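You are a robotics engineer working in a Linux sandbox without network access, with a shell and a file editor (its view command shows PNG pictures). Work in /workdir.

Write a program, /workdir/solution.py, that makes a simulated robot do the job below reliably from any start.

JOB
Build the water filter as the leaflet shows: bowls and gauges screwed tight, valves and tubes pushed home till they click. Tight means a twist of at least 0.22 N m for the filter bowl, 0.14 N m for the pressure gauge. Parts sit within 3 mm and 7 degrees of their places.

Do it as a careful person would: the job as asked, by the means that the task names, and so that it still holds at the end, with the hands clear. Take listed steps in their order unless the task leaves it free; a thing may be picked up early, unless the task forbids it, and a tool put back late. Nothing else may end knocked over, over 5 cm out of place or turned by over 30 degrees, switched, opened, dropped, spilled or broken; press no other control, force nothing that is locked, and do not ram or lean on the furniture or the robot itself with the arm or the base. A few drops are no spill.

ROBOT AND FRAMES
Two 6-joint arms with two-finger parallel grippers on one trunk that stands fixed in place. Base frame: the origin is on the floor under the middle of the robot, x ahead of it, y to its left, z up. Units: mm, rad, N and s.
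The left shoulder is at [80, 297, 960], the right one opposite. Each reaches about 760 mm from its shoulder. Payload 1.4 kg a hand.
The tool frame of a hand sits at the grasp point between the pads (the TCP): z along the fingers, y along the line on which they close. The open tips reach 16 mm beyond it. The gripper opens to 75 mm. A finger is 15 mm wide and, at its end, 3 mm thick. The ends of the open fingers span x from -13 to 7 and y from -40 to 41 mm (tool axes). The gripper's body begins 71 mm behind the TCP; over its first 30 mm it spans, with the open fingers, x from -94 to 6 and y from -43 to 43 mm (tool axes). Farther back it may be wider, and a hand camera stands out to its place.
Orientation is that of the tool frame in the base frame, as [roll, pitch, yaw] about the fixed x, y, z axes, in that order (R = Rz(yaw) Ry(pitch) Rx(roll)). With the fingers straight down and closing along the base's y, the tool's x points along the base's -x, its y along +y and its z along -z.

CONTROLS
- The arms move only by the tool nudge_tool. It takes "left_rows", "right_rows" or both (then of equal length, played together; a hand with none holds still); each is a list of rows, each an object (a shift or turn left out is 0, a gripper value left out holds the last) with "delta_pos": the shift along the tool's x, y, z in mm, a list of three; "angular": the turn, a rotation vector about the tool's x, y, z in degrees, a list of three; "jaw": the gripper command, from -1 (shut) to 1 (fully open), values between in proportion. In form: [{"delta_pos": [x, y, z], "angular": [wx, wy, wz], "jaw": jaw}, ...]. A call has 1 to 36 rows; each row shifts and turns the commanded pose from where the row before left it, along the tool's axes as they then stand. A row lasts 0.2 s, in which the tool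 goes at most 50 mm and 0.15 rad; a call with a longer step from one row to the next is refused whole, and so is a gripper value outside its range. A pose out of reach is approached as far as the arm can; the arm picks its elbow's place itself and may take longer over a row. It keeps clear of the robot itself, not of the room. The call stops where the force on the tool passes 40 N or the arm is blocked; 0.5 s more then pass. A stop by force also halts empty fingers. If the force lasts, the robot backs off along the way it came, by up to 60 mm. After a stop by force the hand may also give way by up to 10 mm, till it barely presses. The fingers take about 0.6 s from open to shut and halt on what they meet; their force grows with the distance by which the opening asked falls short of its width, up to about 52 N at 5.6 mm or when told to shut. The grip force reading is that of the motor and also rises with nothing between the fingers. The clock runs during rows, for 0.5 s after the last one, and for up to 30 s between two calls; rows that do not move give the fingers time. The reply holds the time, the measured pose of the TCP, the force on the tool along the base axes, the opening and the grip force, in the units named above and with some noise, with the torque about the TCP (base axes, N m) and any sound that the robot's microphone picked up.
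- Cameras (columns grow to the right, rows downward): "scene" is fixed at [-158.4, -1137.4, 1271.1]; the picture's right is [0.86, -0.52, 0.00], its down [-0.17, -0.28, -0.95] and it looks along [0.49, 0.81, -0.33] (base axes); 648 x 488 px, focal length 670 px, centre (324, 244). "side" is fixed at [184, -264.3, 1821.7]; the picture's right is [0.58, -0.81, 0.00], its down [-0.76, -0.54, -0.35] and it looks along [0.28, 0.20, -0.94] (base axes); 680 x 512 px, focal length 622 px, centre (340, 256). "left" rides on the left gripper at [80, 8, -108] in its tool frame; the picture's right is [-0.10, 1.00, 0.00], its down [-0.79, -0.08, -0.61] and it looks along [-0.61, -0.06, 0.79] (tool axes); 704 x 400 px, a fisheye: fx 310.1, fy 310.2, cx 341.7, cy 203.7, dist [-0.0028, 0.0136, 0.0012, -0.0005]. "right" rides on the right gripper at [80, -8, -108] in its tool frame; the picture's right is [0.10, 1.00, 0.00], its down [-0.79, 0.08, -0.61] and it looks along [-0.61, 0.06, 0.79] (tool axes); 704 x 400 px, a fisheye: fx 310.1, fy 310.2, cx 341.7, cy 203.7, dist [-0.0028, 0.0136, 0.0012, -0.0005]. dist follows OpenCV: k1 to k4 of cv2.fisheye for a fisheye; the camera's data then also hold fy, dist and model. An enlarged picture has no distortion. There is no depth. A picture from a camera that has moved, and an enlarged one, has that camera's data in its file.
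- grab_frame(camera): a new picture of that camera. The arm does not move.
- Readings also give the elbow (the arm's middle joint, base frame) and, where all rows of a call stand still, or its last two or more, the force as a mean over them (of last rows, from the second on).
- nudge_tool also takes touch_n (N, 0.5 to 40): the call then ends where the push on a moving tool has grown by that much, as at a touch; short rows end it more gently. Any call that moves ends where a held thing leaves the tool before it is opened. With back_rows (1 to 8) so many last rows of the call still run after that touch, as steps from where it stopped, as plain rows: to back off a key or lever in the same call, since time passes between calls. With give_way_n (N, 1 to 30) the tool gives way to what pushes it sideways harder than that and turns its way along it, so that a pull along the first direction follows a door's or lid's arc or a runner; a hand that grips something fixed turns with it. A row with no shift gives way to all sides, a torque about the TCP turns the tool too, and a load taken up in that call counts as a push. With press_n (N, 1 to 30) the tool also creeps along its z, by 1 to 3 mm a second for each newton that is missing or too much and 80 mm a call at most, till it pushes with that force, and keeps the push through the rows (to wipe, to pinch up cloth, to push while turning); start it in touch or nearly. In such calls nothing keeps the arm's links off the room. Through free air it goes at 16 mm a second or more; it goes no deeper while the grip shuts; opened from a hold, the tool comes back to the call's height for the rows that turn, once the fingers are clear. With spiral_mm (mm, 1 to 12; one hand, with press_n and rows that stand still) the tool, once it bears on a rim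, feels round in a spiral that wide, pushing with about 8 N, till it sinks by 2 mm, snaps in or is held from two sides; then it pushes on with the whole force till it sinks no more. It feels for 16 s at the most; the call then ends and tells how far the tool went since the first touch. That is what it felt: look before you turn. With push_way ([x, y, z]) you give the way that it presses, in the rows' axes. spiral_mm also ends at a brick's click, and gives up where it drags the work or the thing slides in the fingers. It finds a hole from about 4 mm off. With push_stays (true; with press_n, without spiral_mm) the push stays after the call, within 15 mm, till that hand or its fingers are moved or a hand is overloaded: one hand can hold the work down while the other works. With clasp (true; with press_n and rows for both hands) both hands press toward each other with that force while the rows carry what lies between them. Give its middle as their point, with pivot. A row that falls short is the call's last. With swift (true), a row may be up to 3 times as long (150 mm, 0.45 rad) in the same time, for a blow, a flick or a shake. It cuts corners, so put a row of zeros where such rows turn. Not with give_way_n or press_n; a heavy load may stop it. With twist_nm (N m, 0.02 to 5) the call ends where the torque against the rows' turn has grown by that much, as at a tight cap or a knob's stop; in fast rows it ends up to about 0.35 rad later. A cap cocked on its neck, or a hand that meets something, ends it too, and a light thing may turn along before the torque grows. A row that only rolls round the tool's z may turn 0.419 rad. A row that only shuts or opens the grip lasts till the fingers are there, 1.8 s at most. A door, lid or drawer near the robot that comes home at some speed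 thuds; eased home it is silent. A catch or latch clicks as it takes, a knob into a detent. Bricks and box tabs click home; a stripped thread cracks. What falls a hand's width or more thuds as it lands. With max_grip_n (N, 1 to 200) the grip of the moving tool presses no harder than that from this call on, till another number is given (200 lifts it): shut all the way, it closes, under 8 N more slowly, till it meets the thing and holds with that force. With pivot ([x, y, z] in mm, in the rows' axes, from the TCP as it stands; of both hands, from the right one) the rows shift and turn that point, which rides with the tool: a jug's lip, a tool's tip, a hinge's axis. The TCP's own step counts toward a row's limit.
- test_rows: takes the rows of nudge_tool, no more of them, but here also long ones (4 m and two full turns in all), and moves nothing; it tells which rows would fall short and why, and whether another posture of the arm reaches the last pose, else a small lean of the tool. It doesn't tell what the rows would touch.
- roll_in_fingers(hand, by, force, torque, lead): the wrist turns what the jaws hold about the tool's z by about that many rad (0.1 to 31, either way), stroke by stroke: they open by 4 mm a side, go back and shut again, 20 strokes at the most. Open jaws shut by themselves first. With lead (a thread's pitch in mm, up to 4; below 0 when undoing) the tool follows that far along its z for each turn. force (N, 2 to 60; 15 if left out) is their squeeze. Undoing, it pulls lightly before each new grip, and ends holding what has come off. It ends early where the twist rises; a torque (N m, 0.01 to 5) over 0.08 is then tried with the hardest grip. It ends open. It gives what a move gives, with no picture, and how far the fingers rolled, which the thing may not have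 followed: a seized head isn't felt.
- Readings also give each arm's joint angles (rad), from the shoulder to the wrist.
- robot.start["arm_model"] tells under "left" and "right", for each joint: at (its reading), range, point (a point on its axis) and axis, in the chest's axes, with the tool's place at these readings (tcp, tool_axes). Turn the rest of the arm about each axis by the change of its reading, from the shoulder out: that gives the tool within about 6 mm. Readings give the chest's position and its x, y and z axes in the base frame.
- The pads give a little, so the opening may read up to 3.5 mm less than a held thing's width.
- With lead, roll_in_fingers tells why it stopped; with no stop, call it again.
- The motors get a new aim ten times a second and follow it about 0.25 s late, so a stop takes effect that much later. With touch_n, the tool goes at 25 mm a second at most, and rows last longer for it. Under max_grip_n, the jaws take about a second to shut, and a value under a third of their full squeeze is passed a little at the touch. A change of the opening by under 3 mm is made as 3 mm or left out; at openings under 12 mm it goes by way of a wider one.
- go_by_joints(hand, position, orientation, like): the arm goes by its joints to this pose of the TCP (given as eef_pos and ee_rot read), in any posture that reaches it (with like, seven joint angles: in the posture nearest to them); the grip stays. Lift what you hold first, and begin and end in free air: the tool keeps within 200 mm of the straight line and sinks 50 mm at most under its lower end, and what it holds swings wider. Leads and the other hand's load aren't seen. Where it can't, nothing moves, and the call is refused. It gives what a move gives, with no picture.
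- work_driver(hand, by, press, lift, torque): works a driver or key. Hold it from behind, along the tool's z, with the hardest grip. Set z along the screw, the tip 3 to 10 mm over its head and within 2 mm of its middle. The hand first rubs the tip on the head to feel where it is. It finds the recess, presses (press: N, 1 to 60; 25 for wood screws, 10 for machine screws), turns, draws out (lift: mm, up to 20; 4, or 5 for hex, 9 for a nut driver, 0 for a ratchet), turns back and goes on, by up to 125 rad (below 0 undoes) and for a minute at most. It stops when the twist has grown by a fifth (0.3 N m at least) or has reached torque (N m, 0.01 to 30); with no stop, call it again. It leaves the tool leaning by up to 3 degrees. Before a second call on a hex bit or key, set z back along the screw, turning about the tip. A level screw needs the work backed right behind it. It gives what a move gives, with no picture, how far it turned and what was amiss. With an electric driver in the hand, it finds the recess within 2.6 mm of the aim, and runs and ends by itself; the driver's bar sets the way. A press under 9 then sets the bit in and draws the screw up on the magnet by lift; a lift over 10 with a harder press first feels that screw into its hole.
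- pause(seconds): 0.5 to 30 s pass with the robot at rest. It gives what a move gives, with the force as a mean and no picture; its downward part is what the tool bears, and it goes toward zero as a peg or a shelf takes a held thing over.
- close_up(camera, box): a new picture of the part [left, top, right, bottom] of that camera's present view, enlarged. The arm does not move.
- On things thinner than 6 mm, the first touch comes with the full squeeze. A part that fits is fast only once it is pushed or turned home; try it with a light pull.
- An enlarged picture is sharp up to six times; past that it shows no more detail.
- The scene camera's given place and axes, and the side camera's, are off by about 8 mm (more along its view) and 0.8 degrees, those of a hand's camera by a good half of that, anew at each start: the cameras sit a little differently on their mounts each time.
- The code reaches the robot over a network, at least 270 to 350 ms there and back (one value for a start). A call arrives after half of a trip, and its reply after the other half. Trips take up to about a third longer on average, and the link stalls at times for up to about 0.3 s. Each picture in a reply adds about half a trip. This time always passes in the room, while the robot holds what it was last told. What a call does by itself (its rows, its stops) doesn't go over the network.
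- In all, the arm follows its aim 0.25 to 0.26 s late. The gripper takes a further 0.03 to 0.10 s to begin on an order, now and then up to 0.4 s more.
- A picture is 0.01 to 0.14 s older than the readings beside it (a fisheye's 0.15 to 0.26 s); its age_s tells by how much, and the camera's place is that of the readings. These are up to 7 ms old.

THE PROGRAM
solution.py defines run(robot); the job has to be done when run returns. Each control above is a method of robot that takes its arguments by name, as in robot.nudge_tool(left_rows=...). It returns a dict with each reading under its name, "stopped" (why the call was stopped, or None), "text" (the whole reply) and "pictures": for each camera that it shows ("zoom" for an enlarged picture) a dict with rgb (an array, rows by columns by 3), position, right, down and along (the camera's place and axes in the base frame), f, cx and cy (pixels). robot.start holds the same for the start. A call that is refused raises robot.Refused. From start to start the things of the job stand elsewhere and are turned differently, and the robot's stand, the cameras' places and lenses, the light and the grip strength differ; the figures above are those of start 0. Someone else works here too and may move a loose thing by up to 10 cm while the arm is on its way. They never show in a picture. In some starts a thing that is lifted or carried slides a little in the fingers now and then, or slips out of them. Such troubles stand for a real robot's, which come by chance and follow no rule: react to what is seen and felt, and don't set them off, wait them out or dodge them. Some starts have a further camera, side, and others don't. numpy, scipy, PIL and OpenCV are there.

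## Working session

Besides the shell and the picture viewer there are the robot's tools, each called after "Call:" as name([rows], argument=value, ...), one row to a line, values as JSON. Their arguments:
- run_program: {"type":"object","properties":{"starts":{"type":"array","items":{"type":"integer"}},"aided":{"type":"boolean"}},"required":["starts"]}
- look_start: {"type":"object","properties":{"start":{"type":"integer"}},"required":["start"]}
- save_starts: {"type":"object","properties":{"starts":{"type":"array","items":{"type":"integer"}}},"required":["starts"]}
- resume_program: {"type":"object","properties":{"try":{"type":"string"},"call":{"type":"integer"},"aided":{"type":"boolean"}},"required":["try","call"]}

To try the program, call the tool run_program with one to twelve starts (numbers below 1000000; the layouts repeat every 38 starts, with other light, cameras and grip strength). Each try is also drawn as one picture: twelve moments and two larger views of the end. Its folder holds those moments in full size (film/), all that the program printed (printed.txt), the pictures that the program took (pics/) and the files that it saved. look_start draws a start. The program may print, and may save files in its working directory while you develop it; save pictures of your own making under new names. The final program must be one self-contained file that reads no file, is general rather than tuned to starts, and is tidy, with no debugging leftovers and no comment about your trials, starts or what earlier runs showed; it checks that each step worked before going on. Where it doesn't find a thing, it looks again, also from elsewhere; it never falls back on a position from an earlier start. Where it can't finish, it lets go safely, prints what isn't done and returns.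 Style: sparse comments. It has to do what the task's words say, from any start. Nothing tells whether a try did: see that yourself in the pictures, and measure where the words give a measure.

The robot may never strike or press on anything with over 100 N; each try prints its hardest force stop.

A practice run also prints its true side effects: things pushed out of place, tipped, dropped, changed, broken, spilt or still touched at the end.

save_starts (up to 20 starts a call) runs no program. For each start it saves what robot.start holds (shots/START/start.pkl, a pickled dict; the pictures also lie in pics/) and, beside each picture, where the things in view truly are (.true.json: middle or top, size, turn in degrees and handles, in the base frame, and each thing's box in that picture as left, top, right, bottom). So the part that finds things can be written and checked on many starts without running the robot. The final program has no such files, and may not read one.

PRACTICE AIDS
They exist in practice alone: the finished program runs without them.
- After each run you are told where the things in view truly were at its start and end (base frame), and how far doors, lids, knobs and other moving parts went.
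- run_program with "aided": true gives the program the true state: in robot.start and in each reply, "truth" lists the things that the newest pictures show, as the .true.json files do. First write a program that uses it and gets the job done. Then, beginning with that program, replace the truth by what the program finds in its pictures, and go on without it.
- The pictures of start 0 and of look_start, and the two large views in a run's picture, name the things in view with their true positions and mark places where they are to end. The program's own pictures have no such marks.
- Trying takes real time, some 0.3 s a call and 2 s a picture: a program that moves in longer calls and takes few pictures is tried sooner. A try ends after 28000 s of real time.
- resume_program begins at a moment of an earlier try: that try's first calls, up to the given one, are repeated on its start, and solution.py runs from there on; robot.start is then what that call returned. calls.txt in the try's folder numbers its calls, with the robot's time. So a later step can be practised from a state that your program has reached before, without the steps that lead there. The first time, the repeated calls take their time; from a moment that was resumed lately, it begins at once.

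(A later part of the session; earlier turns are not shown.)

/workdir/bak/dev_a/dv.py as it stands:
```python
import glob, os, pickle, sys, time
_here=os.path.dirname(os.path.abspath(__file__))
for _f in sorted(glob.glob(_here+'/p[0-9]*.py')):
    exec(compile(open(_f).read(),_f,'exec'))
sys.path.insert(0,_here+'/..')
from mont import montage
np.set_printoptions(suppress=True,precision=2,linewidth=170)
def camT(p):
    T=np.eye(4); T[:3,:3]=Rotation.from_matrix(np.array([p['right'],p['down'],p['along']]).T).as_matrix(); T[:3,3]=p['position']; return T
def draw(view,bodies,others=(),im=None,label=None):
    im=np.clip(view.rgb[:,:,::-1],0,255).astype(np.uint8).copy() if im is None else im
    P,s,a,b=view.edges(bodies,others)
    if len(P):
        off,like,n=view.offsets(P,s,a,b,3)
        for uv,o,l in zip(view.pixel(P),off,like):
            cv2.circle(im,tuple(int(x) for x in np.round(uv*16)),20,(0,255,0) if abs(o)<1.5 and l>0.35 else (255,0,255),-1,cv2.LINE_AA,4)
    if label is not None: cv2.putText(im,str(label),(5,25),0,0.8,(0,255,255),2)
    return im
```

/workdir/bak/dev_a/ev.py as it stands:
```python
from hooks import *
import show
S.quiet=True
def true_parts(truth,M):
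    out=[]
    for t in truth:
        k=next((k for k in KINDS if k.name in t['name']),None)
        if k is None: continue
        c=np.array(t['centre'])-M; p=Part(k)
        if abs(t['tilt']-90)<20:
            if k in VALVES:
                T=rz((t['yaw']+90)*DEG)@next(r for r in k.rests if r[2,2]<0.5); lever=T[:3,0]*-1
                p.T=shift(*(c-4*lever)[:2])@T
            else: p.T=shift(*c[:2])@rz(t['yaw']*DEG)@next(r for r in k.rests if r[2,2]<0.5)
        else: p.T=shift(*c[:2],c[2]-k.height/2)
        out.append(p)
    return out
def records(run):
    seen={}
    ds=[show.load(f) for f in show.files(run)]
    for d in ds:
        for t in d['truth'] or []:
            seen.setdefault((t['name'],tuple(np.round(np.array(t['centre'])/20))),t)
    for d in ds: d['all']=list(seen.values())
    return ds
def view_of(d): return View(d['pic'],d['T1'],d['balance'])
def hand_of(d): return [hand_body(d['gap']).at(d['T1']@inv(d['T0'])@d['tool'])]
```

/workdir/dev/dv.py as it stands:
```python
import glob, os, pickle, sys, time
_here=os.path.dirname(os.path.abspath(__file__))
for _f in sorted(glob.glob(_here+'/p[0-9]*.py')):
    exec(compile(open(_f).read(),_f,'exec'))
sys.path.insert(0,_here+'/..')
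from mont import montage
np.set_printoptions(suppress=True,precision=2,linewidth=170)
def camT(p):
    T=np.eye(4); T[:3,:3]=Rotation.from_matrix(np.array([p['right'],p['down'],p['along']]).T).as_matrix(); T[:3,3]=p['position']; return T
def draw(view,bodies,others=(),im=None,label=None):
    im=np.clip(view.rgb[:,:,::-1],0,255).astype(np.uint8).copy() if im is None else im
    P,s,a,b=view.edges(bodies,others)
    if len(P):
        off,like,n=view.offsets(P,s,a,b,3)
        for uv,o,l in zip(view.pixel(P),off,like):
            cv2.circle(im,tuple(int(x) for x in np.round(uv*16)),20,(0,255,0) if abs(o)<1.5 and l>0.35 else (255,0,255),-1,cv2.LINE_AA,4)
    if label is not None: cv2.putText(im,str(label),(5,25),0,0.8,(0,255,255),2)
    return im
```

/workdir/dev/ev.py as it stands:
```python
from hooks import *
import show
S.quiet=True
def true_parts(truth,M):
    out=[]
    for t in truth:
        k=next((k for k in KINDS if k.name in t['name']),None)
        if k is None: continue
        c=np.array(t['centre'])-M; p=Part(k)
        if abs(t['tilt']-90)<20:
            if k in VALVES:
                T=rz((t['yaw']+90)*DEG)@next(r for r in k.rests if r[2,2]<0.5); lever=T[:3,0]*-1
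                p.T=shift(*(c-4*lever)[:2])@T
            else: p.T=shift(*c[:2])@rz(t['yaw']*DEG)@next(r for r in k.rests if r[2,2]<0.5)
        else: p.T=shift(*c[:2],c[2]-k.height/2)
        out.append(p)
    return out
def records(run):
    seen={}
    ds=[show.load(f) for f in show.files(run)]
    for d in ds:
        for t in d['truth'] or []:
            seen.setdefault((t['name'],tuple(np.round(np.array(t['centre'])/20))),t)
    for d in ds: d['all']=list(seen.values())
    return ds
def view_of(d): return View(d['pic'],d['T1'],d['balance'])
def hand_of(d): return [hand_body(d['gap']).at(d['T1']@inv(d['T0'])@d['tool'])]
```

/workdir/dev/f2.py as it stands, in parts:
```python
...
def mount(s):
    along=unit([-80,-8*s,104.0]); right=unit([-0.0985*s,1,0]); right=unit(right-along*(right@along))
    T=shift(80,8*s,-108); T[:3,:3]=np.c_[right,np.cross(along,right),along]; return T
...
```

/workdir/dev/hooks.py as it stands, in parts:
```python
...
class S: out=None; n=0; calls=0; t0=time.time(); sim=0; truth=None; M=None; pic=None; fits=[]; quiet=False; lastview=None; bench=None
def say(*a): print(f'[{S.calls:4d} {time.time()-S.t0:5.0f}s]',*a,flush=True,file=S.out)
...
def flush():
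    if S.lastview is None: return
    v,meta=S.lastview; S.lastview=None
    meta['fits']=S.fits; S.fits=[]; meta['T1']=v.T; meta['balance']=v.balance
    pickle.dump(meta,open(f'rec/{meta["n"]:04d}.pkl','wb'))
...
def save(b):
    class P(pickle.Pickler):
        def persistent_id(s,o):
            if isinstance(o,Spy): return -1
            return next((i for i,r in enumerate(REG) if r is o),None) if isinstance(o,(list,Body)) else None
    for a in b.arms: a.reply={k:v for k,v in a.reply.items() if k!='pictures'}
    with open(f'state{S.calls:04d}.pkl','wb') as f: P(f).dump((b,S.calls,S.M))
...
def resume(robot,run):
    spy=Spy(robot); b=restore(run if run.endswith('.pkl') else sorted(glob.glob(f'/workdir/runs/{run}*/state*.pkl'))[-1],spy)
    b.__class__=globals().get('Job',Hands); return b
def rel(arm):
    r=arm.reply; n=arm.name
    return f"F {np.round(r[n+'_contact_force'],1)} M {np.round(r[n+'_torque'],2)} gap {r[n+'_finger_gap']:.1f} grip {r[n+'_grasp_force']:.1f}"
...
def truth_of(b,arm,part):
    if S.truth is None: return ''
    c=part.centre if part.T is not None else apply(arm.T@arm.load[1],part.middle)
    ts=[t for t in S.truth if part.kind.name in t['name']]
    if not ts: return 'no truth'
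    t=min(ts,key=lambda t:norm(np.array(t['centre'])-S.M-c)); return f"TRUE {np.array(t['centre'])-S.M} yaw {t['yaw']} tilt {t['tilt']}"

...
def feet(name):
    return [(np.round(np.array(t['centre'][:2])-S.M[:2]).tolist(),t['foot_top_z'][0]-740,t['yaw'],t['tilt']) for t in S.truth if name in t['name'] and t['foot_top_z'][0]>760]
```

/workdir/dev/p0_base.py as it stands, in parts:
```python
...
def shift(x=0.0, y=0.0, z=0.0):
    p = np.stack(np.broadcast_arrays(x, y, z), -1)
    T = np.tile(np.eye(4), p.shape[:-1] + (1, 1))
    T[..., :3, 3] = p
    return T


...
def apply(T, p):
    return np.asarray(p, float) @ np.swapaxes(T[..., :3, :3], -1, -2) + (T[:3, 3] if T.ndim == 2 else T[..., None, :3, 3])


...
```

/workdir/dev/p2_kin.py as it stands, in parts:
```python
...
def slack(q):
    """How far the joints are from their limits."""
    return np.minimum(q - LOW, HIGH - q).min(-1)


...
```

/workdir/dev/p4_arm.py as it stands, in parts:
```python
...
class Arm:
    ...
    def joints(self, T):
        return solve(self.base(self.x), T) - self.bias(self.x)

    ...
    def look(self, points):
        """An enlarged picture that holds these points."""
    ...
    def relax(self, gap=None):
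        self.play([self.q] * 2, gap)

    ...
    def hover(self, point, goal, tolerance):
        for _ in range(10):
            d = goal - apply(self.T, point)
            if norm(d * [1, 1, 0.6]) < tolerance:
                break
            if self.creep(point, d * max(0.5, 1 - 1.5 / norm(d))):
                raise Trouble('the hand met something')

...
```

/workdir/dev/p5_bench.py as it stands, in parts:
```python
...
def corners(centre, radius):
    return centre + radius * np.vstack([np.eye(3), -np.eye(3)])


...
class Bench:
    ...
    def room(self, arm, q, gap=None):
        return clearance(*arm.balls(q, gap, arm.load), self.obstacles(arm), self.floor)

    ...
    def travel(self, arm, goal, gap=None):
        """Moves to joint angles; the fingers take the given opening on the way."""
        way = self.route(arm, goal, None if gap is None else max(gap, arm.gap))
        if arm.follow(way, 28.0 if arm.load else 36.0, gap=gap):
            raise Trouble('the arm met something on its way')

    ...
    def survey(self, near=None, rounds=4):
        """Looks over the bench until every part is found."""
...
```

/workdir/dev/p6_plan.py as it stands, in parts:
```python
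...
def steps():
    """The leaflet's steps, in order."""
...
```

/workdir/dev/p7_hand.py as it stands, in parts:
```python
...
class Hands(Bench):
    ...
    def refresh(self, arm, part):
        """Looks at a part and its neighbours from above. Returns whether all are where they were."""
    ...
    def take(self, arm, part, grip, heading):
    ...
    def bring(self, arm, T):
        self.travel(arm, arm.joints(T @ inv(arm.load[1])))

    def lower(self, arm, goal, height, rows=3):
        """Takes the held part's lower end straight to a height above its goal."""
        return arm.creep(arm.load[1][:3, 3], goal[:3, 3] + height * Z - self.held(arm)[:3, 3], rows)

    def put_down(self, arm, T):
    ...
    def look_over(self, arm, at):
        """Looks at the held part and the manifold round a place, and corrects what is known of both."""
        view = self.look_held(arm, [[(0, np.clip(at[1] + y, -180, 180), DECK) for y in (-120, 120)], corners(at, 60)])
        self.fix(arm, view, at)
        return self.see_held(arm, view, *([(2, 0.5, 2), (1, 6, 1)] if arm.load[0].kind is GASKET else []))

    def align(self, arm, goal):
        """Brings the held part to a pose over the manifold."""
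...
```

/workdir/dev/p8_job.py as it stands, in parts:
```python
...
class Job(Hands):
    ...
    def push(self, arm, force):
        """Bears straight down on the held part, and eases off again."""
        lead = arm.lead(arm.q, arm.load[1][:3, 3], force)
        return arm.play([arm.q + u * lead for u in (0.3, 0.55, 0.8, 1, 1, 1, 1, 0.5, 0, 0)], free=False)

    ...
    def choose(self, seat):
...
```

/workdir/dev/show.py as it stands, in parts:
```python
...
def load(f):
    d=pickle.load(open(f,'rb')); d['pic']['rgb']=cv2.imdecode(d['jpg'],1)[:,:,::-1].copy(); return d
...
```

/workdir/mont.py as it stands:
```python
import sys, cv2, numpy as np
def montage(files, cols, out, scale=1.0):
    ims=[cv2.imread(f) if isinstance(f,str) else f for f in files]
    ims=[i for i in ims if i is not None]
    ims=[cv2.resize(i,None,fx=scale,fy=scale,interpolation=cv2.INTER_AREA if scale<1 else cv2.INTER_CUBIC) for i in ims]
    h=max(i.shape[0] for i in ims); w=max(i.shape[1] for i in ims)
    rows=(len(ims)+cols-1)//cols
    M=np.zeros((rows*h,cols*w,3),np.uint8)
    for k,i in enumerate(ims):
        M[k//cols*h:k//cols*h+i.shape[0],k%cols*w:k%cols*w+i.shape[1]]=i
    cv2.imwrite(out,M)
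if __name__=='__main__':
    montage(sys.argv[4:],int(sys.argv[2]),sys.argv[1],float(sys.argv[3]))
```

```bash
cd /workdir; grep -v "grip F\|route" runs/035_start40/log.txt | sed 's/  */ /g' | cut -c1-130
```

```text
[ 740 1s] plan gauge at [ 35. 263. 15.] c6.1 left h25 t50 0>315 seat 0.4s
[ 744 8s] see gauge True (array([ 62.6, 399.1, 15.3]), 'err [-0.4 1.1 -0.2] yaw -15/112.0 tilt 0.2/0')
[ 744 8s] see gauge True (array([ 35.3, 264.1, 15.1]), 'err [ 0.3 1.1 -0.4] yaw 30/110.0 tilt 0.3/0')
[ 748 13s] see gauge False 
[ 748 13s] T the gauge is not where it was
[ 752 19s] see gauge True (array([ 8.9, 332.3, 14.8]), 'err [ 0.9 0.3 -0.7] yaw 35/108.0 tilt 0.9/0')
[ 752 19s] plan gauge at [ 9. 332. 15.] c6.1 left h25 t50 0>315 seat 0.3s
[ 755 23s] see gauge True (array([ 63.2, 399. , 15.4]), 'err [ 0.2 1. -0.1] yaw -32/112.0 tilt 0.1/0')
[ 755 23s] see gauge True (array([ 8.2, 332.7, 14.9]), 'err [ 0.2 0.7 -0.6] yaw 35/108.0 tilt 0.7/0')
[ 759 28s] see gauge True (array([ 9.1, 331.2, 14.9]), 'err [ 1.2 -0.8 -0.6] yaw -5/108.0 tilt 0.8/0')
[ 760 29s] see gauge True (array([ 9.2, 331.2, 14.9]), 'err [ 1.2 -0.8 -0.6] yaw -6/108.0 tilt 0.8/0')
[ 771 41s] see_held True held at [ 6.6 330. 23.9] lean [1.5 0. ] err [ 3. -1. -0.1] yaw 1/108.0 tilt 1.5/1
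[ 771 42s] span 3
[ 774 48s] see_held True held at [ 27.2 148.4 47.6] lean [ 0.4 -0.1] err [ 1.3 -1.6 -0.4] yaw -10/63.0 tilt 0.5/1
[ 776 50s] hover 2 calls tol 0.8 left [-0.1 0.3 1.2] el 1.93
[ 777 51s] lower to 4.0 got [ 0.5 -1. 4.3] F [-3.6 0.8 2.2] M [0.08 0. 0.1 ] gap 38.8 grip 57.9
[ 778 53s] see_held True held at [ 29.8 146.7 34.6] lean [0.8 0.2] err [ 1.1 -1.3 -0.4] yaw 15/62.0 tilt 0.8/0
[ 778 53s] [([29.0, 148.0], 35.0, 62.0, 0)]
[ 779 54s] lower to 0.0 got [ 0.2 -2.5 3.6] F [-15.1 4.4 10.2] M [ 0.24 -0.54 0.11] gap 38.8 grip 56.8
[ 780 56s] see_held True held at [ 29.9 145.9 34.1] lean [1. 0.2] err [ 1.2 -2.1 -0.9] yaw 9/61.0 tilt 1.0/0
[ 780 56s] [([29.0, 148.0], 35.0, 61.0, 0)]
[ 781 57s] lower to -3.0 got [-0.1 -3.2 2.6] F [-20. 6.1 20.7] M [ 0.75 -0.61 0.09] gap 38.8 grip 56.8
[ 783 60s] see_held True held at [ 30.1 146. 33.4] lean [1. 0.5] err [ 1.4 -1.8 -1.6] yaw 28/60.0 tilt 1.1/0
[ 783 60s] [([29.0, 148.0], 35.0, 60.0, 0)]
[ 787 64s] free [([29.0, 148.0], 35.0, 60.0, 0)]
[ 790 69s] twist 0.12 F [-6.6 -2.1 4. ] M [0.03 0.18 0.1 ] gap 38.8 grip 15.1
[ 795 75s] stroke 0 [([29.0, 148.0], 35.0, 22.0, 0)]
[ 798 81s] twist 0.10 F [-7.6 -2.4 0.6] M [0.04 0.3 0.08] gap 39.1 grip 16.5
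[ 802 86s] stroke 1 [([29.0, 148.0], 34.0, -18.0, 0)]
[ 805 93s] twist 0.10 F [-6.4 -0.9 2.1] M [0.02 0.21 0.08] gap 39.1 grip 15.4
[ 810 99s] stroke 2 [([29.0, 148.0], 34.0, -57.0, 0)]
[ 813 105s] twist 0.12 F [-6.4 -1.4 3.3] M [0.06 0.19 0.1 ] gap 38.8 grip 17.0
[ 818 110s] stroke 3 [([29.0, 148.0], 34.0, -97.0, 0)]
[ 821 116s] twist 0.09 F [-5.3 -1.5 3.4] M [0.12 0.34 0.07] gap 39.1 grip 15.4
[ 826 120s] stroke 4 [([29.0, 148.0], 34.0, -137.0, 0)]
[ 829 126s] twist 0.09 F [-6.6 -2.3 1.5] M [0.05 0.27 0.07] gap 39.1 grip 15.8
[ 833 130s] stroke 5 [([29.0, 148.0], 34.0, -177.0, 0)]
[ 836 135s] twist 0.08 F [-6.9 -0.8 3.2] M [0.01 0.25 0.06] gap 39.1 grip 16.7
[ 841 140s] stroke 6 [([29.0, 148.0], 34.0, 143.0, 0)]
[ 844 146s] twist 0.09 F [-2.9 -1.6 0.1] M [0.04 0.23 0.08] gap 38.8 grip 15.5
[ 849 152s] stroke 7 [([29.0, 148.0], 33.0, 104.0, 0)]
[ 852 158s] twist 0.09 F [-6.1 -1.7 2.2] M [0.09 0.31 0.07] gap 38.8 grip 16.1
[ 857 163s] stroke 8 [([29.0, 148.0], 33.0, 63.0, 0)]
[ 860 169s] twist 0.12 F [-6.3 -1.6 1.7] M [0.09 0.21 0.1 ] gap 39.1 grip 15.4
[ 865 174s] stroke 9 [([29.0, 148.0], 33.0, 22.0, 0)]
[ 868 179s] twist 0.14 F [-6.6 -1.5 1.2] M [0.06 0.22 0.12] gap 39.1 grip 15.8
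[ 872 183s] stroke 10 [([29.0, 148.0], 33.0, -18.0, 0)]
[ 875 188s] twist 0.12 F [-7.1 -2.3 -0.3] M [-0.01 0.16 0.1 ] gap 39.1 grip 15.0
[ 880 194s] stroke 11 [([29.0, 148.0], 33.0, -58.0, 0)]
[ 883 202s] twist 0.12 F [-5.7 -2.7 1.4] M [0. 0.22 0.1 ] gap 38.8 grip 16.8
[ 888 208s] stroke 12 [([29.0, 148.0], 33.0, -97.0, 0)]
[ 891 214s] twist 0.08 F [-5.4 -3.3 2.1] M [-0.01 0.24 0.06] gap 39.1 grip 16.5
[ 896 220s] stroke 13 [([29.0, 148.0], 32.0, -138.0, 0)]
[ 899 227s] twist 0.13 F [-6.7 -1.4 3.8] M [0.05 0.27 0.11] gap 39.1 grip 16.7
[ 905 234s] stroke 14 [([29.0, 148.0], 32.0, -179.0, 0)]
[ 908 240s] twist 0.10 F [-6. -1.9 1.9] M [0.01 0.24 0.08] gap 39.1 grip 15.3
[ 913 246s] stroke 15 [([29.0, 148.0], 32.0, 141.0, 0)]
[ 916 253s] twist 0.13 F [-6.7 -2.6 1.7] M [0.04 0.21 0.11] gap 39.1 grip 15.5
[ 921 259s] stroke 16 [([29.0, 148.0], 32.0, 102.0, 0)]
[ 924 265s] twist 0.08 F [-7.9 -0.6 3.1] M [0.08 0.18 0.06] gap 38.8 grip 16.2
[ 929 271s] stroke 17 [([29.0, 148.0], 32.0, 62.0, 0)]
[ 932 276s] twist 0.10 F [-6.4 -2.5 2.8] M [0.11 0.26 0.08] gap 39.1 grip 15.8
[ 938 281s] stroke 18 [([29.0, 148.0], 32.0, 22.0, 0)]
[ 941 286s] twist 0.08 F [-6.2 -0.9 4.1] M [0. 0.15 0.06] gap 39.1 grip 15.5
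[ 946 291s] stroke 19 [([29.0, 148.0], 31.0, -19.0, 0)]
[ 949 296s] twist 0.10 F [-6.5 -1.9 2.8] M [0.03 0.11 0.08] gap 39.1 grip 15.7
[ 954 301s] stroke 20 [([29.0, 148.0], 31.0, -57.0, 0)]
[ 957 307s] twist 0.08 F [-5.4 -0.7 3.2] M [0.09 0.16 0.06] gap 38.8 grip 17.4
[ 963 313s] stroke 21 [([29.0, 148.0], 31.0, -97.0, 0)]
[ 966 319s] twist 0.09 F [-6.1 -0.9 2.5] M [0.08 0.34 0.07] gap 39.1 grip 15.9
[ 971 324s] stroke 22 [([29.0, 148.0], 31.0, -138.0, 0)]
[ 974 329s] twist 0.11 F [-6.5 -1.7 1.2] M [0.04 0.28 0.09] gap 39.1 grip 16.8
[ 980 335s] stroke 23 [([29.0, 148.0], 31.0, -178.0, 0)]
[ 983 340s] twist 0.12 F [-6.9 -0.8 4.8] M [0.01 0.16 0.1 ] gap 39.1 grip 15.6
[ 988 346s] stroke 24 [([29.0, 148.0], 31.0, 143.0, 0)]
[ 991 352s] twist 0.11 F [-6.5 -0.7 3. ] M [0.02 0.16 0.09] gap 38.8 grip 15.8
[ 997 358s] stroke 25 [([29.0, 148.0], 30.0, 104.0, 0)]
[1000 363s] twist 0.34 F [-5.9 -1.6 2.5] M [0.12 0.23 0.32] gap 39.1 grip 16.1
[1004 368s] stroke 26 [([29.0, 148.0], 30.0, 65.0, 0)]
[1007 373s] twist 0.16 F [ 3.3 -0.6 3.4] M [0.15 0.29 0.17] gap 38.8 grip 16.1
[1012 379s] stroke 27 [([29.0, 148.0], 30.0, 62.0, 0)]
[1015 384s] twist 0.34 F [-7. -2.6 0.8] M [-0.04 0.1 0.32] gap 38.8 grip 14.8
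[1020 389s] stroke 28 [([29.0, 148.0], 30.0, 62.0, 0)]
[1023 394s] twist 0.27 F [-5.7 -2.8 0.9] M [0.02 0.18 0.25] gap 38.8 grip 14.1
[1030 401s] stroke 29 [([29.0, 148.0], 30.0, 62.0, 0)]
```

```bash
cd /workdir/dev; (OMP_NUM_THREADS=1 python3 pl1.py 0 1 2 3 4 5 > /tmp/a.txt & OMP_NUM_THREADS=1 python3 pl1.py 6 7 8 9 10 11 > /tmp/b.txt; wait); cat /tmp/a.txt /tmp/b.txt | sed 's/  */ /g; s/\. / /g; s/\.\]/]/g' | grep "layout\|FAIL\|valve\||.*|\|c[12][0-9]" | cut -c1-150
```

```text
layout 0 [565 -15 740] 15
 gasket [-150 88] | c17 l h3 t30 270>315 0.3s
 gasket [-150 0] | c17 r h3 t35 90>30 0.3s
 bowl [-135 -323] | c5 r h64 t-45 165>105 [-205 -230] | c3 l h64 t45 0>0 0.6s
 bowl [ 195 -317] FAIL 0.4s
 gauge [ 67 371] | c8 l h25 t30 0>15 [-213 220] | c6 r h25 t50 0>75 0.5s
 inlet valve [ 8 295] | c9 l h8 t110 240>240 [-210 199]L | c5 l h40 t60 240>240 [-220 470] | c3 l h38 t30 300>300 7.7s
 outlet valve [ -86 -453] | c5 r h40 t50 240>240 [-220 -480] | c3 r h40 t30 15>15 0.5s
layout 1 [565 85 740] 15
 gasket [-150 0] | c17 l h3 t25 270>330 0.3s
 gasket [-150 -88] | c17 l h3 t35 270>330 0.3s
 bowl [ 127 -283] | c6 r h124 t-60 165>135 [-205 -280] | c3 l h64 t45 0>0 0.6s
 gauge [ 2 314] | c8 l h25 t20 0>300 [-213 -230] | c6 r h25 t50 30>75 0.5s
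 inlet valve [-193 402] | c9 l h8 t110 240>240 [-186 399]L | c5 l h40 t50 240>240 [-220 -230] | c3 l h38 t30 300>300 6.9s
 outlet valve [ -72 -128] | c15 r h40 t80 225>225 [-198 -504]L | c5 r h40 t50 240>240 [-220 -380] | c3 r h40 t30 15>15 2.5s
layout 2 [515 35 740] 15
 gauge [ 63 398] | c8 l h25 t30 0>285 [-173 -230] | c5 r h25 t50 150>90 0.6s
 inlet valve [-196 191] | c5 l h40 t50 240>240 [-220 -230] | c3 l h38 t30 300>300 0.6s
 outlet valve [-183 -445] | c5 r h40 t-50 60>60 [-220 -480] | c3 r h40 t30 15>15 0.6s
layout 3 [515 -15 740] 15
 bowl [ 25 -233] | c6 r h124 t-50 165>225 [ -5 -480] | c3 r h64 t45 255>60 0.6s
 gauge [-159 427] | c8 l h25 t0 0>0 [-213 320] | c5 r h25 t50 60>90 0.6s
 inlet valve [-192 227] | c6 r h40 t-50 60>60 [-220 -480] | c3 r h40 t40 30>30 3.6s
 outlet valve [-148 -193] | c7 r h40 t60 240>240 [-140 -480] | c3 r h40 t30 15>15 1.0s
layout 4 [ 515 -115 740] 15
 bowl [ 31 -273] | c7 r h8 t130 345>345 [-149 356]L | c3 l h64 t45 0>300 0.7s
 bowl [ 191 -320] FAIL 0.5s
 inlet valve [-163 188] | c9 l h8 t110 240>240 [-210 299]L | c5 l h40 t50 240>240 [-180 220] | c3 l h38 t30 300>300 2.3s
 outlet valve [ -81 -197] | c5 r h40 t-50 60>60 [-220 -380] | c3 r h40 t30 15>15 0.6s
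layout 5 [565 35 740] 15
 gasket [-150 88] | c16 l h3 t25 285>345 0.2s
 gasket [-150 0] | c17 l h3 t30 285>330 0.3s
 gasket [-150 -88] | c17 r h3 t30 90>30 0.3s
 gauge [-13 452] | c8 l h25 t20 0>0 [-213 220] | c6 r h25 t50 30>75 0.4s
 inlet valve [-105 354] | c9 l h8 t110 240>240 [-210 441]L | c5 l h40 t50 240>240 [-220 270] | c3 l h40 t30 345>345 1.4s
 outlet valve [ 84 -430] | c6 r h40 t-50 60>60 [-220 -480] | c3 r h40 t30 15>15 0.5s
layout 6 [ 565 -115 740] 15
 gasket [-150 88] | c17 r h3 t35 75>30 0.3s
 bowl [ 127 -288] FAIL 0.4s
 inlet valve [-26 320] | c9 l h8 t110 240>240 [-186 241]L | c5 l h40 t50 240>240 [-220 220] | c3 l h38 t30 300>300 1.7s
 outlet valve [-154 -413] | c9 r h8 t110 240>240 [-210 199]L | c5 l h40 t50 240>240 [-220 220] | c3 r h38 t30 45>45 1.6s
layout 7 [ 565 -115 740] 15
 gasket [-150 88] | c17 r h3 t30 90>30 0.3s
 bowl [ 167 -343] | c8 r h8 t130 345>345 [-91 265]L | c4 l h124 t70 330>300 0.5s
 inlet valve [-144 167] | c9 l h8 t110 240>240 [-186 241]L | c5 l h40 t50 240>240 [-220 220] | c3 l h38 t30 300>300 1.6s
 outlet valve [-168 -396] | c5 r h40 t50 240>240 [-220 -380] | c3 r h40 t30 15>15 0.5s
layout 8 [ 565 -115 740] 15
 gasket [-150 88] | c17 r h3 t30 105>15 0.3s
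 bowl [ 81 -262] | c8 r h8 t130 0>345 [-91 265]L | c4 l h64 t75 0>0 0.6s
 gauge [-21 448] | c9 l h25 t0 270>0 [-213 220] | c7 r h25 t50 255>75 0.5s
 inlet valve [-240 341] | c5 r h40 t-40 60>60 [-220 -230] | c3 r h40 t40 15>15 0.5s
 outlet valve [-185 -367] | c5 r h40 t-50 60>60 [-220 -330] | c3 r h40 t30 15>15 0.5s
layout 9 [565 35 740] 15
 gasket [-150 88] | c17 l h3 t25 300>345 0.2s
 gasket [-150 0] | c17 l h3 t30 255>330 0.3s
 gasket [-150 -88] | c17 r h3 t30 90>30 0.3s
 bowl [ -16 -252] FAIL 0.3s
 bowl [ 123 -317] | c18 r h8 t250 165>150 [ 89 -535]L | c12 r h64 t-90 165>150 [ 121 -444]L | c5 r h124 t90 345>0 0.9s
 gauge [-116 324] | c8 l h25 t0 0>0 [-213 220] | c6 r h25 t50 30>75 0.5s
 inlet valve [144 287] FAIL 0.9s
 outlet valve [-85 -77] FAIL 0.9s
layout 10 [565 -15 740] 15
 gasket [-150 88] | c17 l h3 t30 285>330 0.3s
 gasket [-150 0] | c17 r h3 t35 75>30 0.3s
 bowl [ -21 -293] | c7 r h8 t140 0>0 [-181 265]L | c3 l h64 t60 345>0 0.6s
 gauge [171 298] | c10 l h25 t50 0>45 [-213 220] | c6 r h25 t50 0>75 0.5s
 inlet valve [ 8 481] | c9 l h8 t110 240>240 [-210 199]L | c5 l h40 t60 240>240 [-220 470] | c3 l h38 t30 300>300 7.3s
 outlet valve [-180 -291] | c9 r h8 t110 240>240 [-186 -459]L | c5 r h40 t50 240>240 [-220 -480] | c3 r h40 t30 15>15 1.4s
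layout 11 [565 85 740] 15
 gasket [-150 0] | c17 l h3 t35 285>0 0.3s
 gasket [-150 -88] | c17 r h3 t35 90>30 0.3s
 bowl [ 138 -310] | c8 r h124 t-60 195>270 [-205 -230] | c3 l h64 t30 180>345 0.6s
 bowl [ 19 -437] | c6 r h64 t-60 165>135 [-205 -230] | c3 l h64 t45 0>0 0.6s
 gauge [-136 352] | c8 l h25 t20 0>300 [-213 -230] | c6 r h25 t50 30>75 0.5s
 inlet valve [-35 291] | c9 l h8 t110 240>240 [-186 399]L | c5 l h40 t50 240>240 [-220 -230] | c3 l h38 t30 300>300 6.4s
 outlet valve [ -19 -267] | c9 r h40 t-70 60>60 [-198 -504]L | c5 r h40 t50 240>240 [-220 -380] | c3 r h40 t30 15>15 2.0s
```

```bash
cd /workdir; ls runs/035_start40/film | tail -5; ls *.png 2>/dev/null; ls runs | head -30 | tr '\n' ' '; python3 -c "
import pickle;d=pickle.load(open('runs/035_start40/rec/0778.pkl','rb'))
for t in d['truth']: print(t)" | cut -c1-330 | head -8; grep -h -o '"name": "[^"]*"' shots/0/pics/*.true.json | sort | uniq -c
```

```text
07_1673s.png
08_1761s.png
09_1855s.png
10_1855s.png
11_1880s.png
002_start0 003_start0 004_start0 005_start0 006_start38 006_start40 006_start42 007_start38 008_start38 009_start38 010_start38 010_start40 011_start38 011_start39 011_start40 011_start41 012_start38 012_start39 012_start40 013_start38 014_start38 015_start38 016_start38 017_start38 018_start38 019_start38 020_start38 021_start38 022_start38 023_start38 {'name': 'bowl gasket', 'centre': [523.0, 115.0, 773.0], 'size': [56.0, 56.0, 6.0], 'yaw': -119.0, 'tilt': 0, 'foot_top_z': [770.0, 776.0]}
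{'name': 'sediment cartridge', 'centre': [523.0, 115.0, 832.0], 'size': [35.0, 35.0, 85.0], 'yaw': 30.0, 'tilt': 0, 'foot_top_z': [790.0, 875.0]}
{'name': 'bowl gasket', 'centre': [523.0, 35.0, 773.0], 'size': [56.0, 56.0, 6.0], 'yaw': -27.0, 'tilt': 0, 'foot_top_z': [770.0, 776.0]}
{'name': 'carbon cartridge', 'centre': [523.0, 35.0, 832.0], 'size': [35.0, 35.0, 85.0], 'yaw': 154.0, 'tilt': 0, 'foot_top_z': [790.0, 875.0]}
{'name': 'bowl gasket', 'centre': [523.0, -45.0, 773.0], 'size': [56.0, 56.0, 6.0], 'yaw': -120.0, 'tilt': 0, 'foot_top_z': [770.0, 776.0]}
{'name': 'polishing cartridge', 'centre': [523.0, -45.0, 832.0], 'size': [35.0, 35.0, 85.0], 'yaw': 165.0, 'tilt': 0, 'foot_top_z': [790.0, 875.0]}
{'name': 'filter bowl', 'centre': [523.0, 115.0, 840.0], 'size': [56.0, 56.0, 127.0], 'yaw': 103.0, 'tilt': 0, 'foot_top_z': [776.0, 903.0]}
{'name': 'filter bowl', 'centre': [523.0, -45.0, 840.0], 'size': [56.0, 56.0, 127.0], 'yaw': 163.0, 'tilt': 0, 'foot_top_z': [776.0, 903.0]}
     12 "name": "bowl gasket"
      4 "name": "carbon cartridge"
     12 "name": "filter bowl"
      4 "name": "inlet tube"
      4 "name": "inlet valve"
      4 "name": "outlet tube"
      4 "name": "outlet valve"
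      4 "name": "polishing cartridge"
      8 "name": "pressure gauge"
      4 "name": "sediment cartridge"
```

View /workdir/runs/035_start40/film.png

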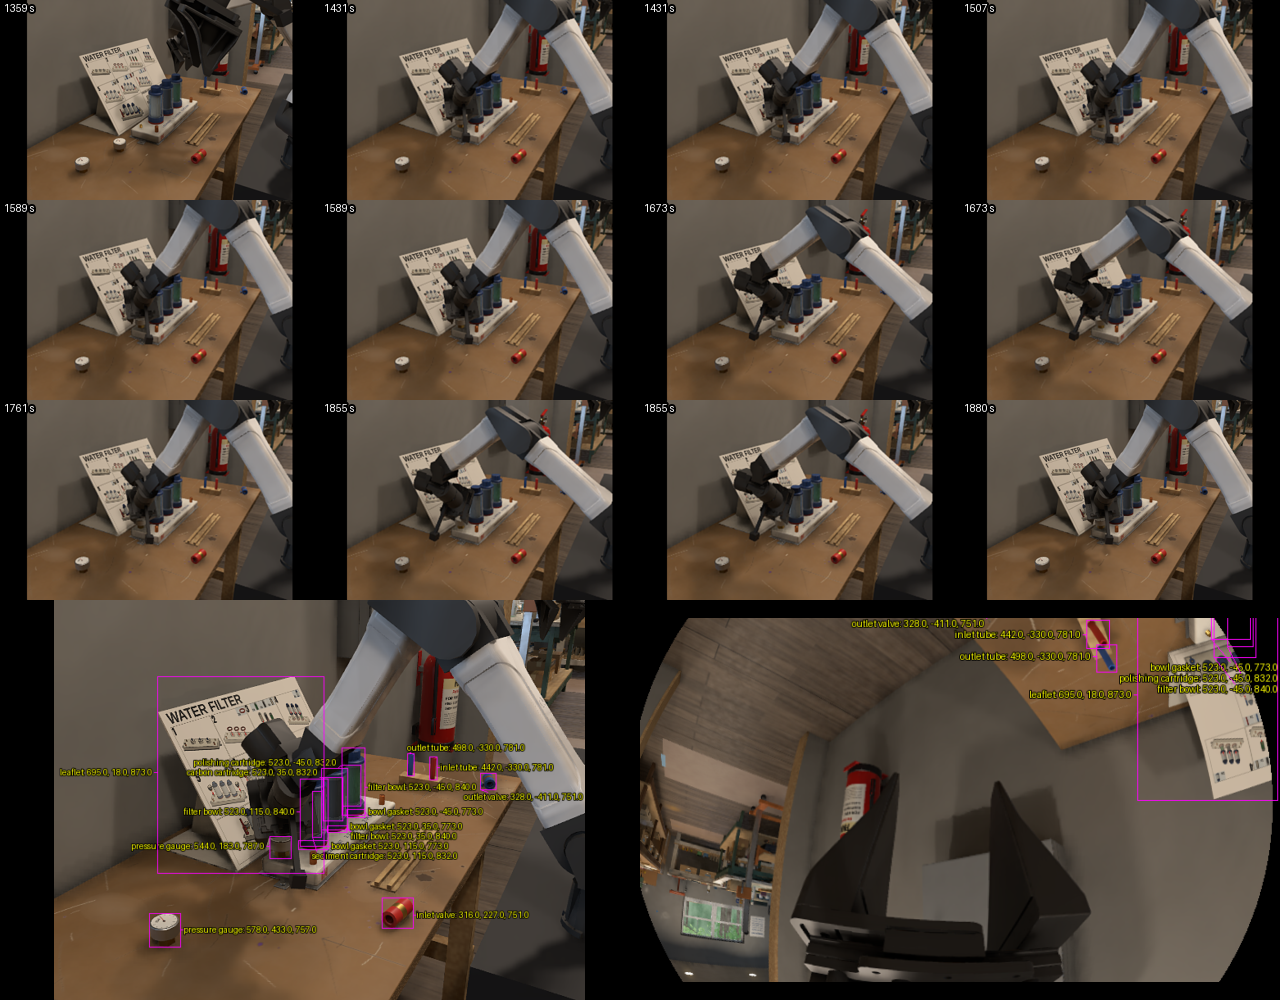

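```bash
cd /workdir; cat > solution.py <<'EOF'
import sys
sys.path.insert(0,'/workdir/dev')
from hooks import *
def run(robot):
    b=resume(robot,'/workdir/runs/029_start40/state0740.pkl'); S.quiet=True
    try:
        arm=b.arms[0]
        b.travel(arm,arm.joints(shift(-50,110,300)@aim(-0.35,1.0)))
        for p in ((0,-100,60),(0,0,60),(0,120,60)):
            arm.look(corners(apply(b.leaflet.T@ry(30*DEG),p),70))
        seat=steps()[4][0]
        for _ in range(5):
            part,move=b.choose(seat); arm=move.arm; was=part.centre
            try:
                if not b.refresh(arm,part): continue
                b.take(arm,part,move.grip,move.take)
            except Trouble as t:
                say('T',t)
                if arm.load: raise
                b.survey(was); continue
            if move.last: break
            b.put_down(arm,move.goal); arm.look(corners(part.centre,60)); say('put',truth_of(b,arm,part),part.centre); save(b)
        b.bring(arm,shift(z=seat.lift)@move.goal); save(b)
        b.align(arm,shift(z=seat.entry+7)@move.goal)
        arm.hover(arm.load[1][:3,3],seat.T[:3,3]+(seat.entry+2.5)*Z,0.8)
        for z in (8,4,0):
            b.lower(arm,seat.T,z,1)
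            b.look_over(arm,seat.T[:3,3]); say(feet('valve'))
        arm.relax(); save(b)
        for f in (8,14,20,26,32):
            b.push(arm,f); say('push',f,rel(arm),S.last['text'][:60] if f>8 else S.last['text'])
            b.look_over(arm,seat.T[:3,3]); say(feet('valve'))
        save(b)
    except Trouble as t: say('TROUBLE',t)
    finally: flush()
EOF
```

```text
(no output)
```

Call:
resume_program(try="029_start40", call=740, aided=true)

```text
start 40: the program ran to its end; ended at 1575 s after 113 calls; force stops 0; side effects: none; picture: runs/036_start40/film.png
truly, at the start (base frame, mm): bowl gasket middle [365.0, 123.0, 755.0], turned -90.0 degrees; sediment cartridge middle [658.0, 301.0, 782.0], turned 30.0 degrees; bowl gasket middle [365.0, 35.0, 755.0], turned -90.0 degrees; carbon cartridge middle [500.0, 386.0, 782.0], turned -176.0 degrees; bowl gasket middle [365.0, -53.0, 755.0], turned -90.0 degrees; polishing cartridge middle [377.0, 223.0, 782.0], turned -150.0 degrees; filter bowl middle [351.0, -217.0, 767.0], turned 61.0 degrees; filter bowl middle [393.0, -431.0, 767.0], turned -105.0 degrees; filter bowl middle [632.0, -299.0, 767.0], turned -82.0 degrees; pressure gauge middle [578.0, 433.0, 757.0], turned 112.0 degrees; inlet valve middle [316.0, 227.0, 751.0], turned -9.0 degrees; inlet tube middle [442.0, -330.0, 781.0], turned -90.0 degrees; pressure gauge middle [550.0, 298.0, 757.0], turned 110.0 degrees; outlet valve middle [328.0, -411.0, 751.0], turned 19.0 degrees; outlet tube middle [498.0, -330.0, 781.0], turned -90.0 degrees
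truly, at the end (base frame, mm): bowl gasket middle [523.0, 115.0, 773.0], turned -119.0 degrees; sediment cartridge middle [523.0, 115.0, 832.0], turned 30.0 degrees; bowl gasket middle [523.0, 35.0, 773.0], turned -27.0 degrees; carbon cartridge middle [523.0, 35.0, 832.0], turned 154.0 degrees; bowl gasket middle [523.0, -45.0, 773.0], turned -120.0 degrees; polishing cartridge middle [523.0, -45.0, 832.0], turned 165.0 degrees; filter bowl middle [523.0, 115.0, 840.0], turned 103.0 degrees; filter bowl middle [523.0, -45.0, 840.0], turned 163.0 degrees; filter bowl middle [523.0, 35.0, 840.0], turned 148.0 degrees; pressure gauge middle [578.0, 433.0, 757.0], turned 112.0 degrees; inlet valve middle [291.0, -197.0, 764.0], turned 89.0 degrees; inlet tube middle [442.0, -330.0, 781.0], turned -90.0 degrees; pressure gauge middle [550.0, 298.0, 757.0], turned 110.0 degrees; outlet valve middle [328.0, -411.0, 751.0], turned 19.0 degrees; outlet tube middle [498.0, -330.0, 781.0], turned -90.0 degrees; leaflet middle [695.0, 18.0, 873.0], turned -92.0 degrees
```

```bash
cd /workdir; grep -v "route" runs/036_start40/log.txt | sed 's/  */ /g' | cut -c1-150; ls runs/036_start40/rec | head -4
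```

```text
[ 745 8s] plan inlet valve at [-196. 191. 9.] c5.3 left h40 t50 240>240 rest [-220. -230. 0.] 1 0.4s
[ 749 14s] see inlet valve True (array([-195.7, 190.2, 9.4]), 'err [-3.6 -0.1 2.5] yaw 80/-9.0 tilt 90.1/90')
[ 752 18s] see inlet valve True (array([-195.5, 190.7, 9.8]), 'err [-3.3 0.3 2.9] yaw 81/-9.0 tilt 89.8/90')
[ 754 20s] see inlet valve True (array([-195.4, 189.9, 10. ]), 'err [-3.3 -0.4 3.1] yaw 80/-9.0 tilt 89.8/90')
[ 758 24s] grip F [0.9 1.5 0.2] M [ 0.02 0.06 -0.05] gap 25.1 grip 56.5
[ 761 28s] see_held True held at [-207.3 166.3 43.6] lean [10.5 56.3] err [-2.9 -0.1 2.7] yaw 79/-10.0 tilt 89.8/90
[ 764 39s] see_held True held at [-216.1 -224.1 33. ] lean [ 0.9 -0.6] err [ 5.2 -1.3 2. ] yaw -34/90.0 tilt 1.0/179
[ 767 43s] lower to -3.0 got [ 1.1 -2.9 0.7] F [-2.8 5.9 9.2] M [ 0.22 0.02 -0.02] gap 25.1 grip 57.1
[ 772 48s] put TRUE [-224. -232. 24.] yaw 89.0 tilt 180 [-226.46 -233.6 23.5 ]
[ 772 49s] plan inlet valve at [-226. -234. 24.] c2.7 left h38 t30 300>300 seat 0.1s
[ 829 141s] see inlet valve False 
[ 845 170s] see inlet valve False 
[ 849 175s] see inlet valve False 
[ 850 177s] see outlet tube True (array([ -17.1, -366.1, 41.5]), 'err [-0.1 -1.1 0.5] yaw 77/-90.0 tilt 0.3/0')
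[ 853 181s] TROUBLE no inlet valve can be taken
0743.pkl
0744.pkl
0745.pkl
0749.pkl
```

```bash
cd /workdir; python3 dev/show.py 036 3 0.85 743r 744r 745r 752 761 772r
```

```text
(no output)
```

View /tmp/m.png

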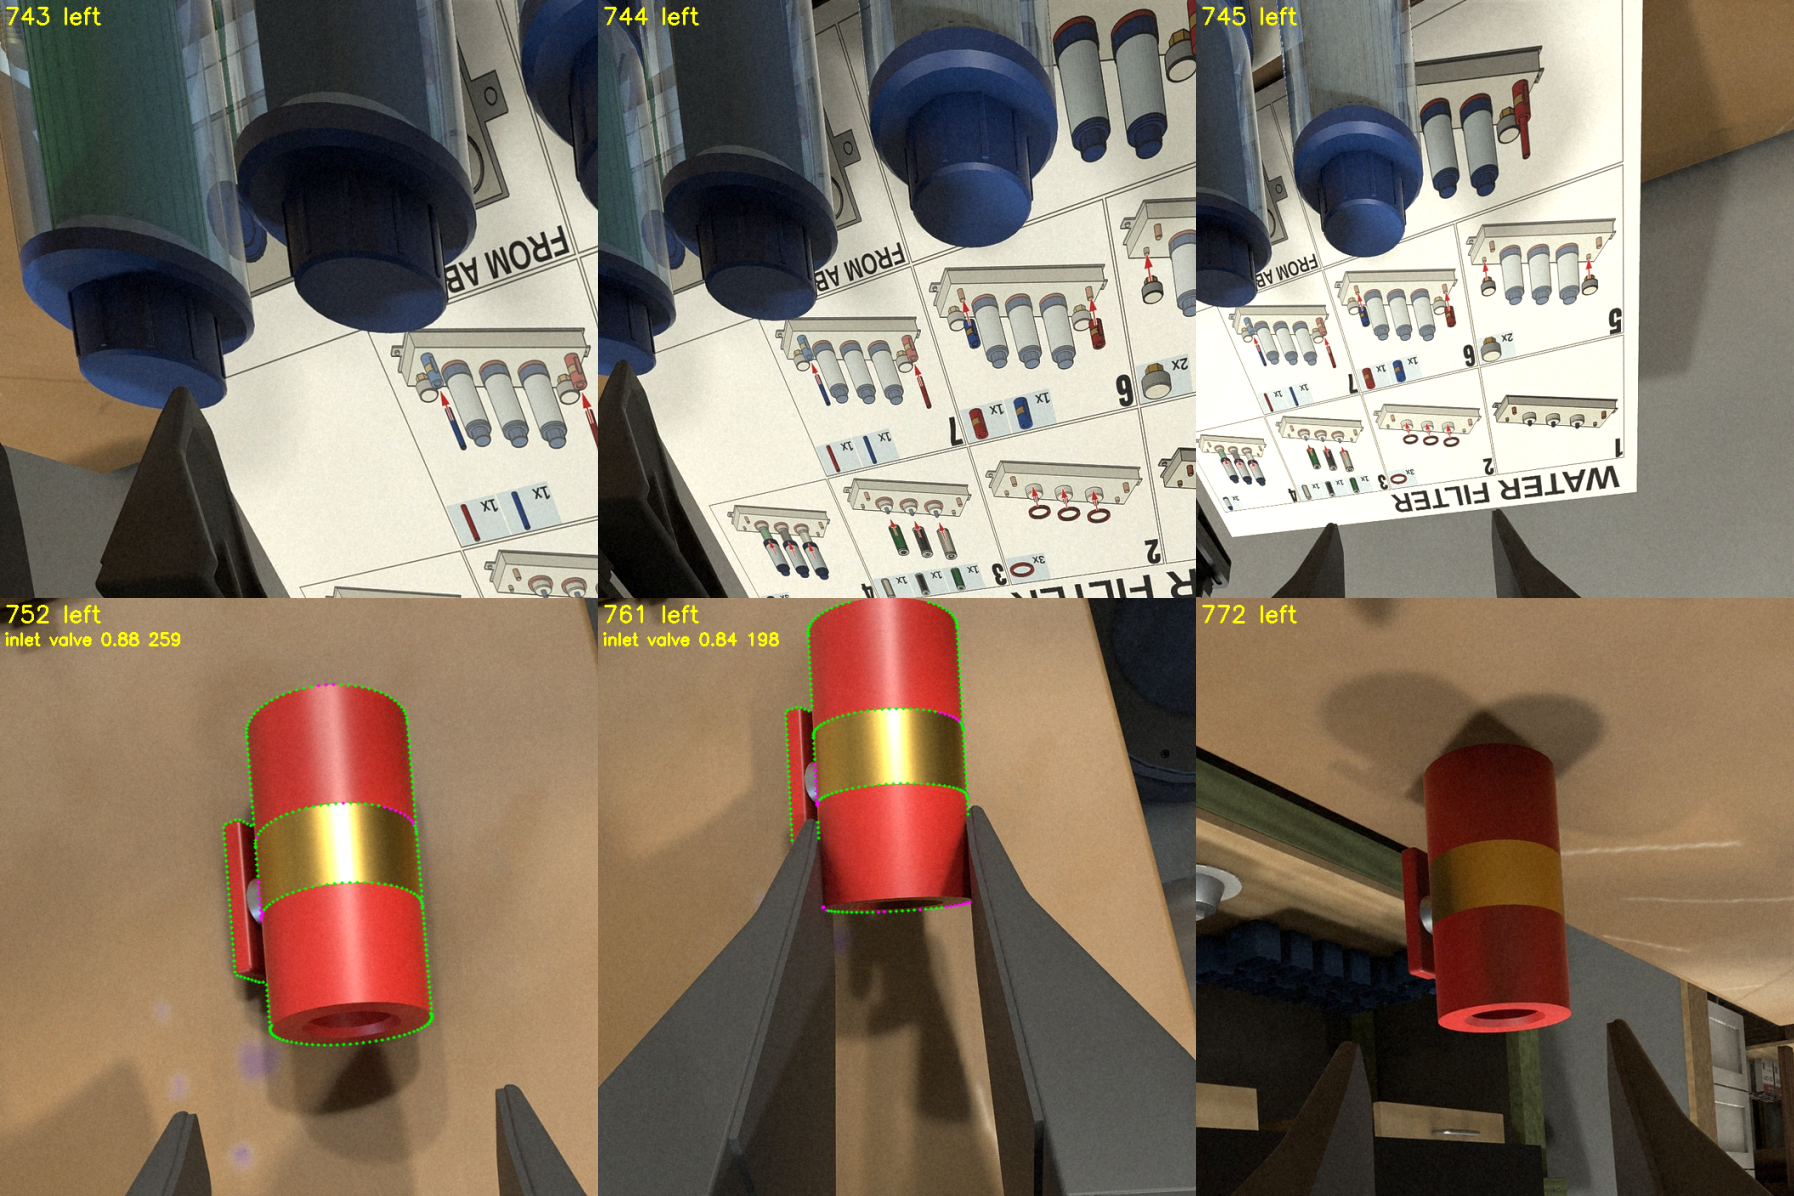

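```bash
cd /workdir; cat > solution.py <<'EOF'
import sys
sys.path.insert(0,'/workdir/dev')
from hooks import *
def run(robot):
    b=resume(robot,'/workdir/runs/029_start41/state0079.pkl'); S.quiet=True
    try:
        L=b.leaflet.T@ry(30*DEG)
        for side,pts in ((0,[(0,150,50),(0,25,50),(0,30,135),(0,85,135),(0,-20,35)]),(1,[(0,-30,40),(0,-185,40),(0,-20,135),(0,-75,135)])):
            arm=b.arms[side]; b.use(arm)
            for p in pts:
                p=apply(L,p); T=aim(-0.2*arm.side,0.55)
                C=T@arm.mount@rx(0.45)
                T[:3,3]=p-C[:3,2]*230-T[:3,:3]@arm.mount[:3,3]
                q=arm.joints(T); say(slack(q),b.room(arm,q[None]))
                b.travel(arm,q)
                arm.look(corners(p,45))
    except Trouble as t: say('TROUBLE',t)
    finally: flush()
EOF
```

```text
(no output)
```

Call:
resume_program(try="029_start41", call=79)

```text
start 41: the program ran to its end; ended at 153 s after 32 calls; force stops 0; side effects: none; picture: runs/037_start41/film.png
truly, at the start (base frame, mm): bowl gasket middle [365.0, 73.0, 755.0], turned -90.0 degrees; sediment cartridge middle [477.0, 387.0, 782.0], turned -14.0 degrees; bowl gasket middle [365.0, -15.0, 755.0], turned -90.0 degrees; carbon cartridge middle [409.0, 202.0, 782.0], turned -73.0 degrees; bowl gasket middle [365.0, -103.0, 755.0], turned -90.0 degrees; polishing cartridge middle [301.0, 312.0, 782.0], turned 3.0 degrees; filter bowl middle [361.0, -469.0, 767.0], turned 143.0 degrees; filter bowl middle [324.0, -341.0, 767.0], turned -166.0 degrees; filter bowl middle [539.0, -248.0, 767.0], turned 163.0 degrees; pressure gauge middle [551.0, 189.0, 757.0], turned -168.0 degrees; inlet valve middle [327.0, 213.0, 751.0], turned -163.0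 degrees; inlet tube middle [442.0, -380.0, 781.0], turned -90.0 degrees; pressure gauge middle [356.0, 412.0, 757.0], turned 0.0 degrees; outlet valve middle [370.0, -205.0, 751.0], turned -128.0 degrees; outlet tube middle [498.0, -380.0, 781.0], turned -90.0 degrees
truly, at the end (base frame, mm): bowl gasket middle [365.0, 73.0, 755.0], turned -90.0 degrees; sediment cartridge middle [477.0, 387.0, 782.0], turned -14.0 degrees; bowl gasket middle [365.0, -15.0, 755.0], turned -90.0 degrees; carbon cartridge middle [409.0, 202.0, 782.0], turned -73.0 degrees; bowl gasket middle [365.0, -103.0, 755.0], turned -90.0 degrees; polishing cartridge middle [301.0, 312.0, 782.0], turned 3.0 degrees; filter bowl middle [361.0, -469.0, 767.0], turned 143.0 degrees; filter bowl middle [324.0, -341.0, 767.0], turned -166.0 degrees; filter bowl middle [539.0, -248.0, 767.0], turned 163.0 degrees; pressure gauge middle [551.0, 189.0, 757.0], turned -168.0 degrees; inlet valve middle [327.0, 213.0, 751.0], turned -163.0 degrees; inlet tube middle [442.0, -380.0, 781.0], turned -90.0 degrees; pressure gauge middle [356.0, 412.0, 757.0], turned 0.0 degrees; outlet valve middle [370.0, -205.0, 751.0], turned -128.0 degrees; outlet tube middle [498.0, -380.0, 781.0], turned -90.0 degrees; leaflet middle [704.0, -15.0, 873.0], turned -90.0 degrees
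```

```bash
cd /workdir; cat runs/037_start41/log.txt; python3 dev/show.py 037 3 0.8 $(ls runs/037_start41/rec | sed 's/.pkl/r/'); python3 -c "
import cv2; im=cv2.imread('/tmp/m.png'); cv2.imwrite('/tmp/m.png',im[::-1,::-1])"
```

```text
[  80    49s] 0.2871288766888229 [25.]
[  83    54s] -0.3713215388309757 [25.]
[  86    56s] -0.37120909603103674 [25.]
[  90    60s] -0.37112689332157434 [25.]
[  94    63s] -0.3711077709414291 [25.]
[  98    68s] 0.07079081209570992 [25.]
[ 101    72s] 0.6230593983652776 [25.]
[ 104    75s] -0.35828531908796324 [25.]
[ 108    79s] -0.3581505339051678 [25.]
```

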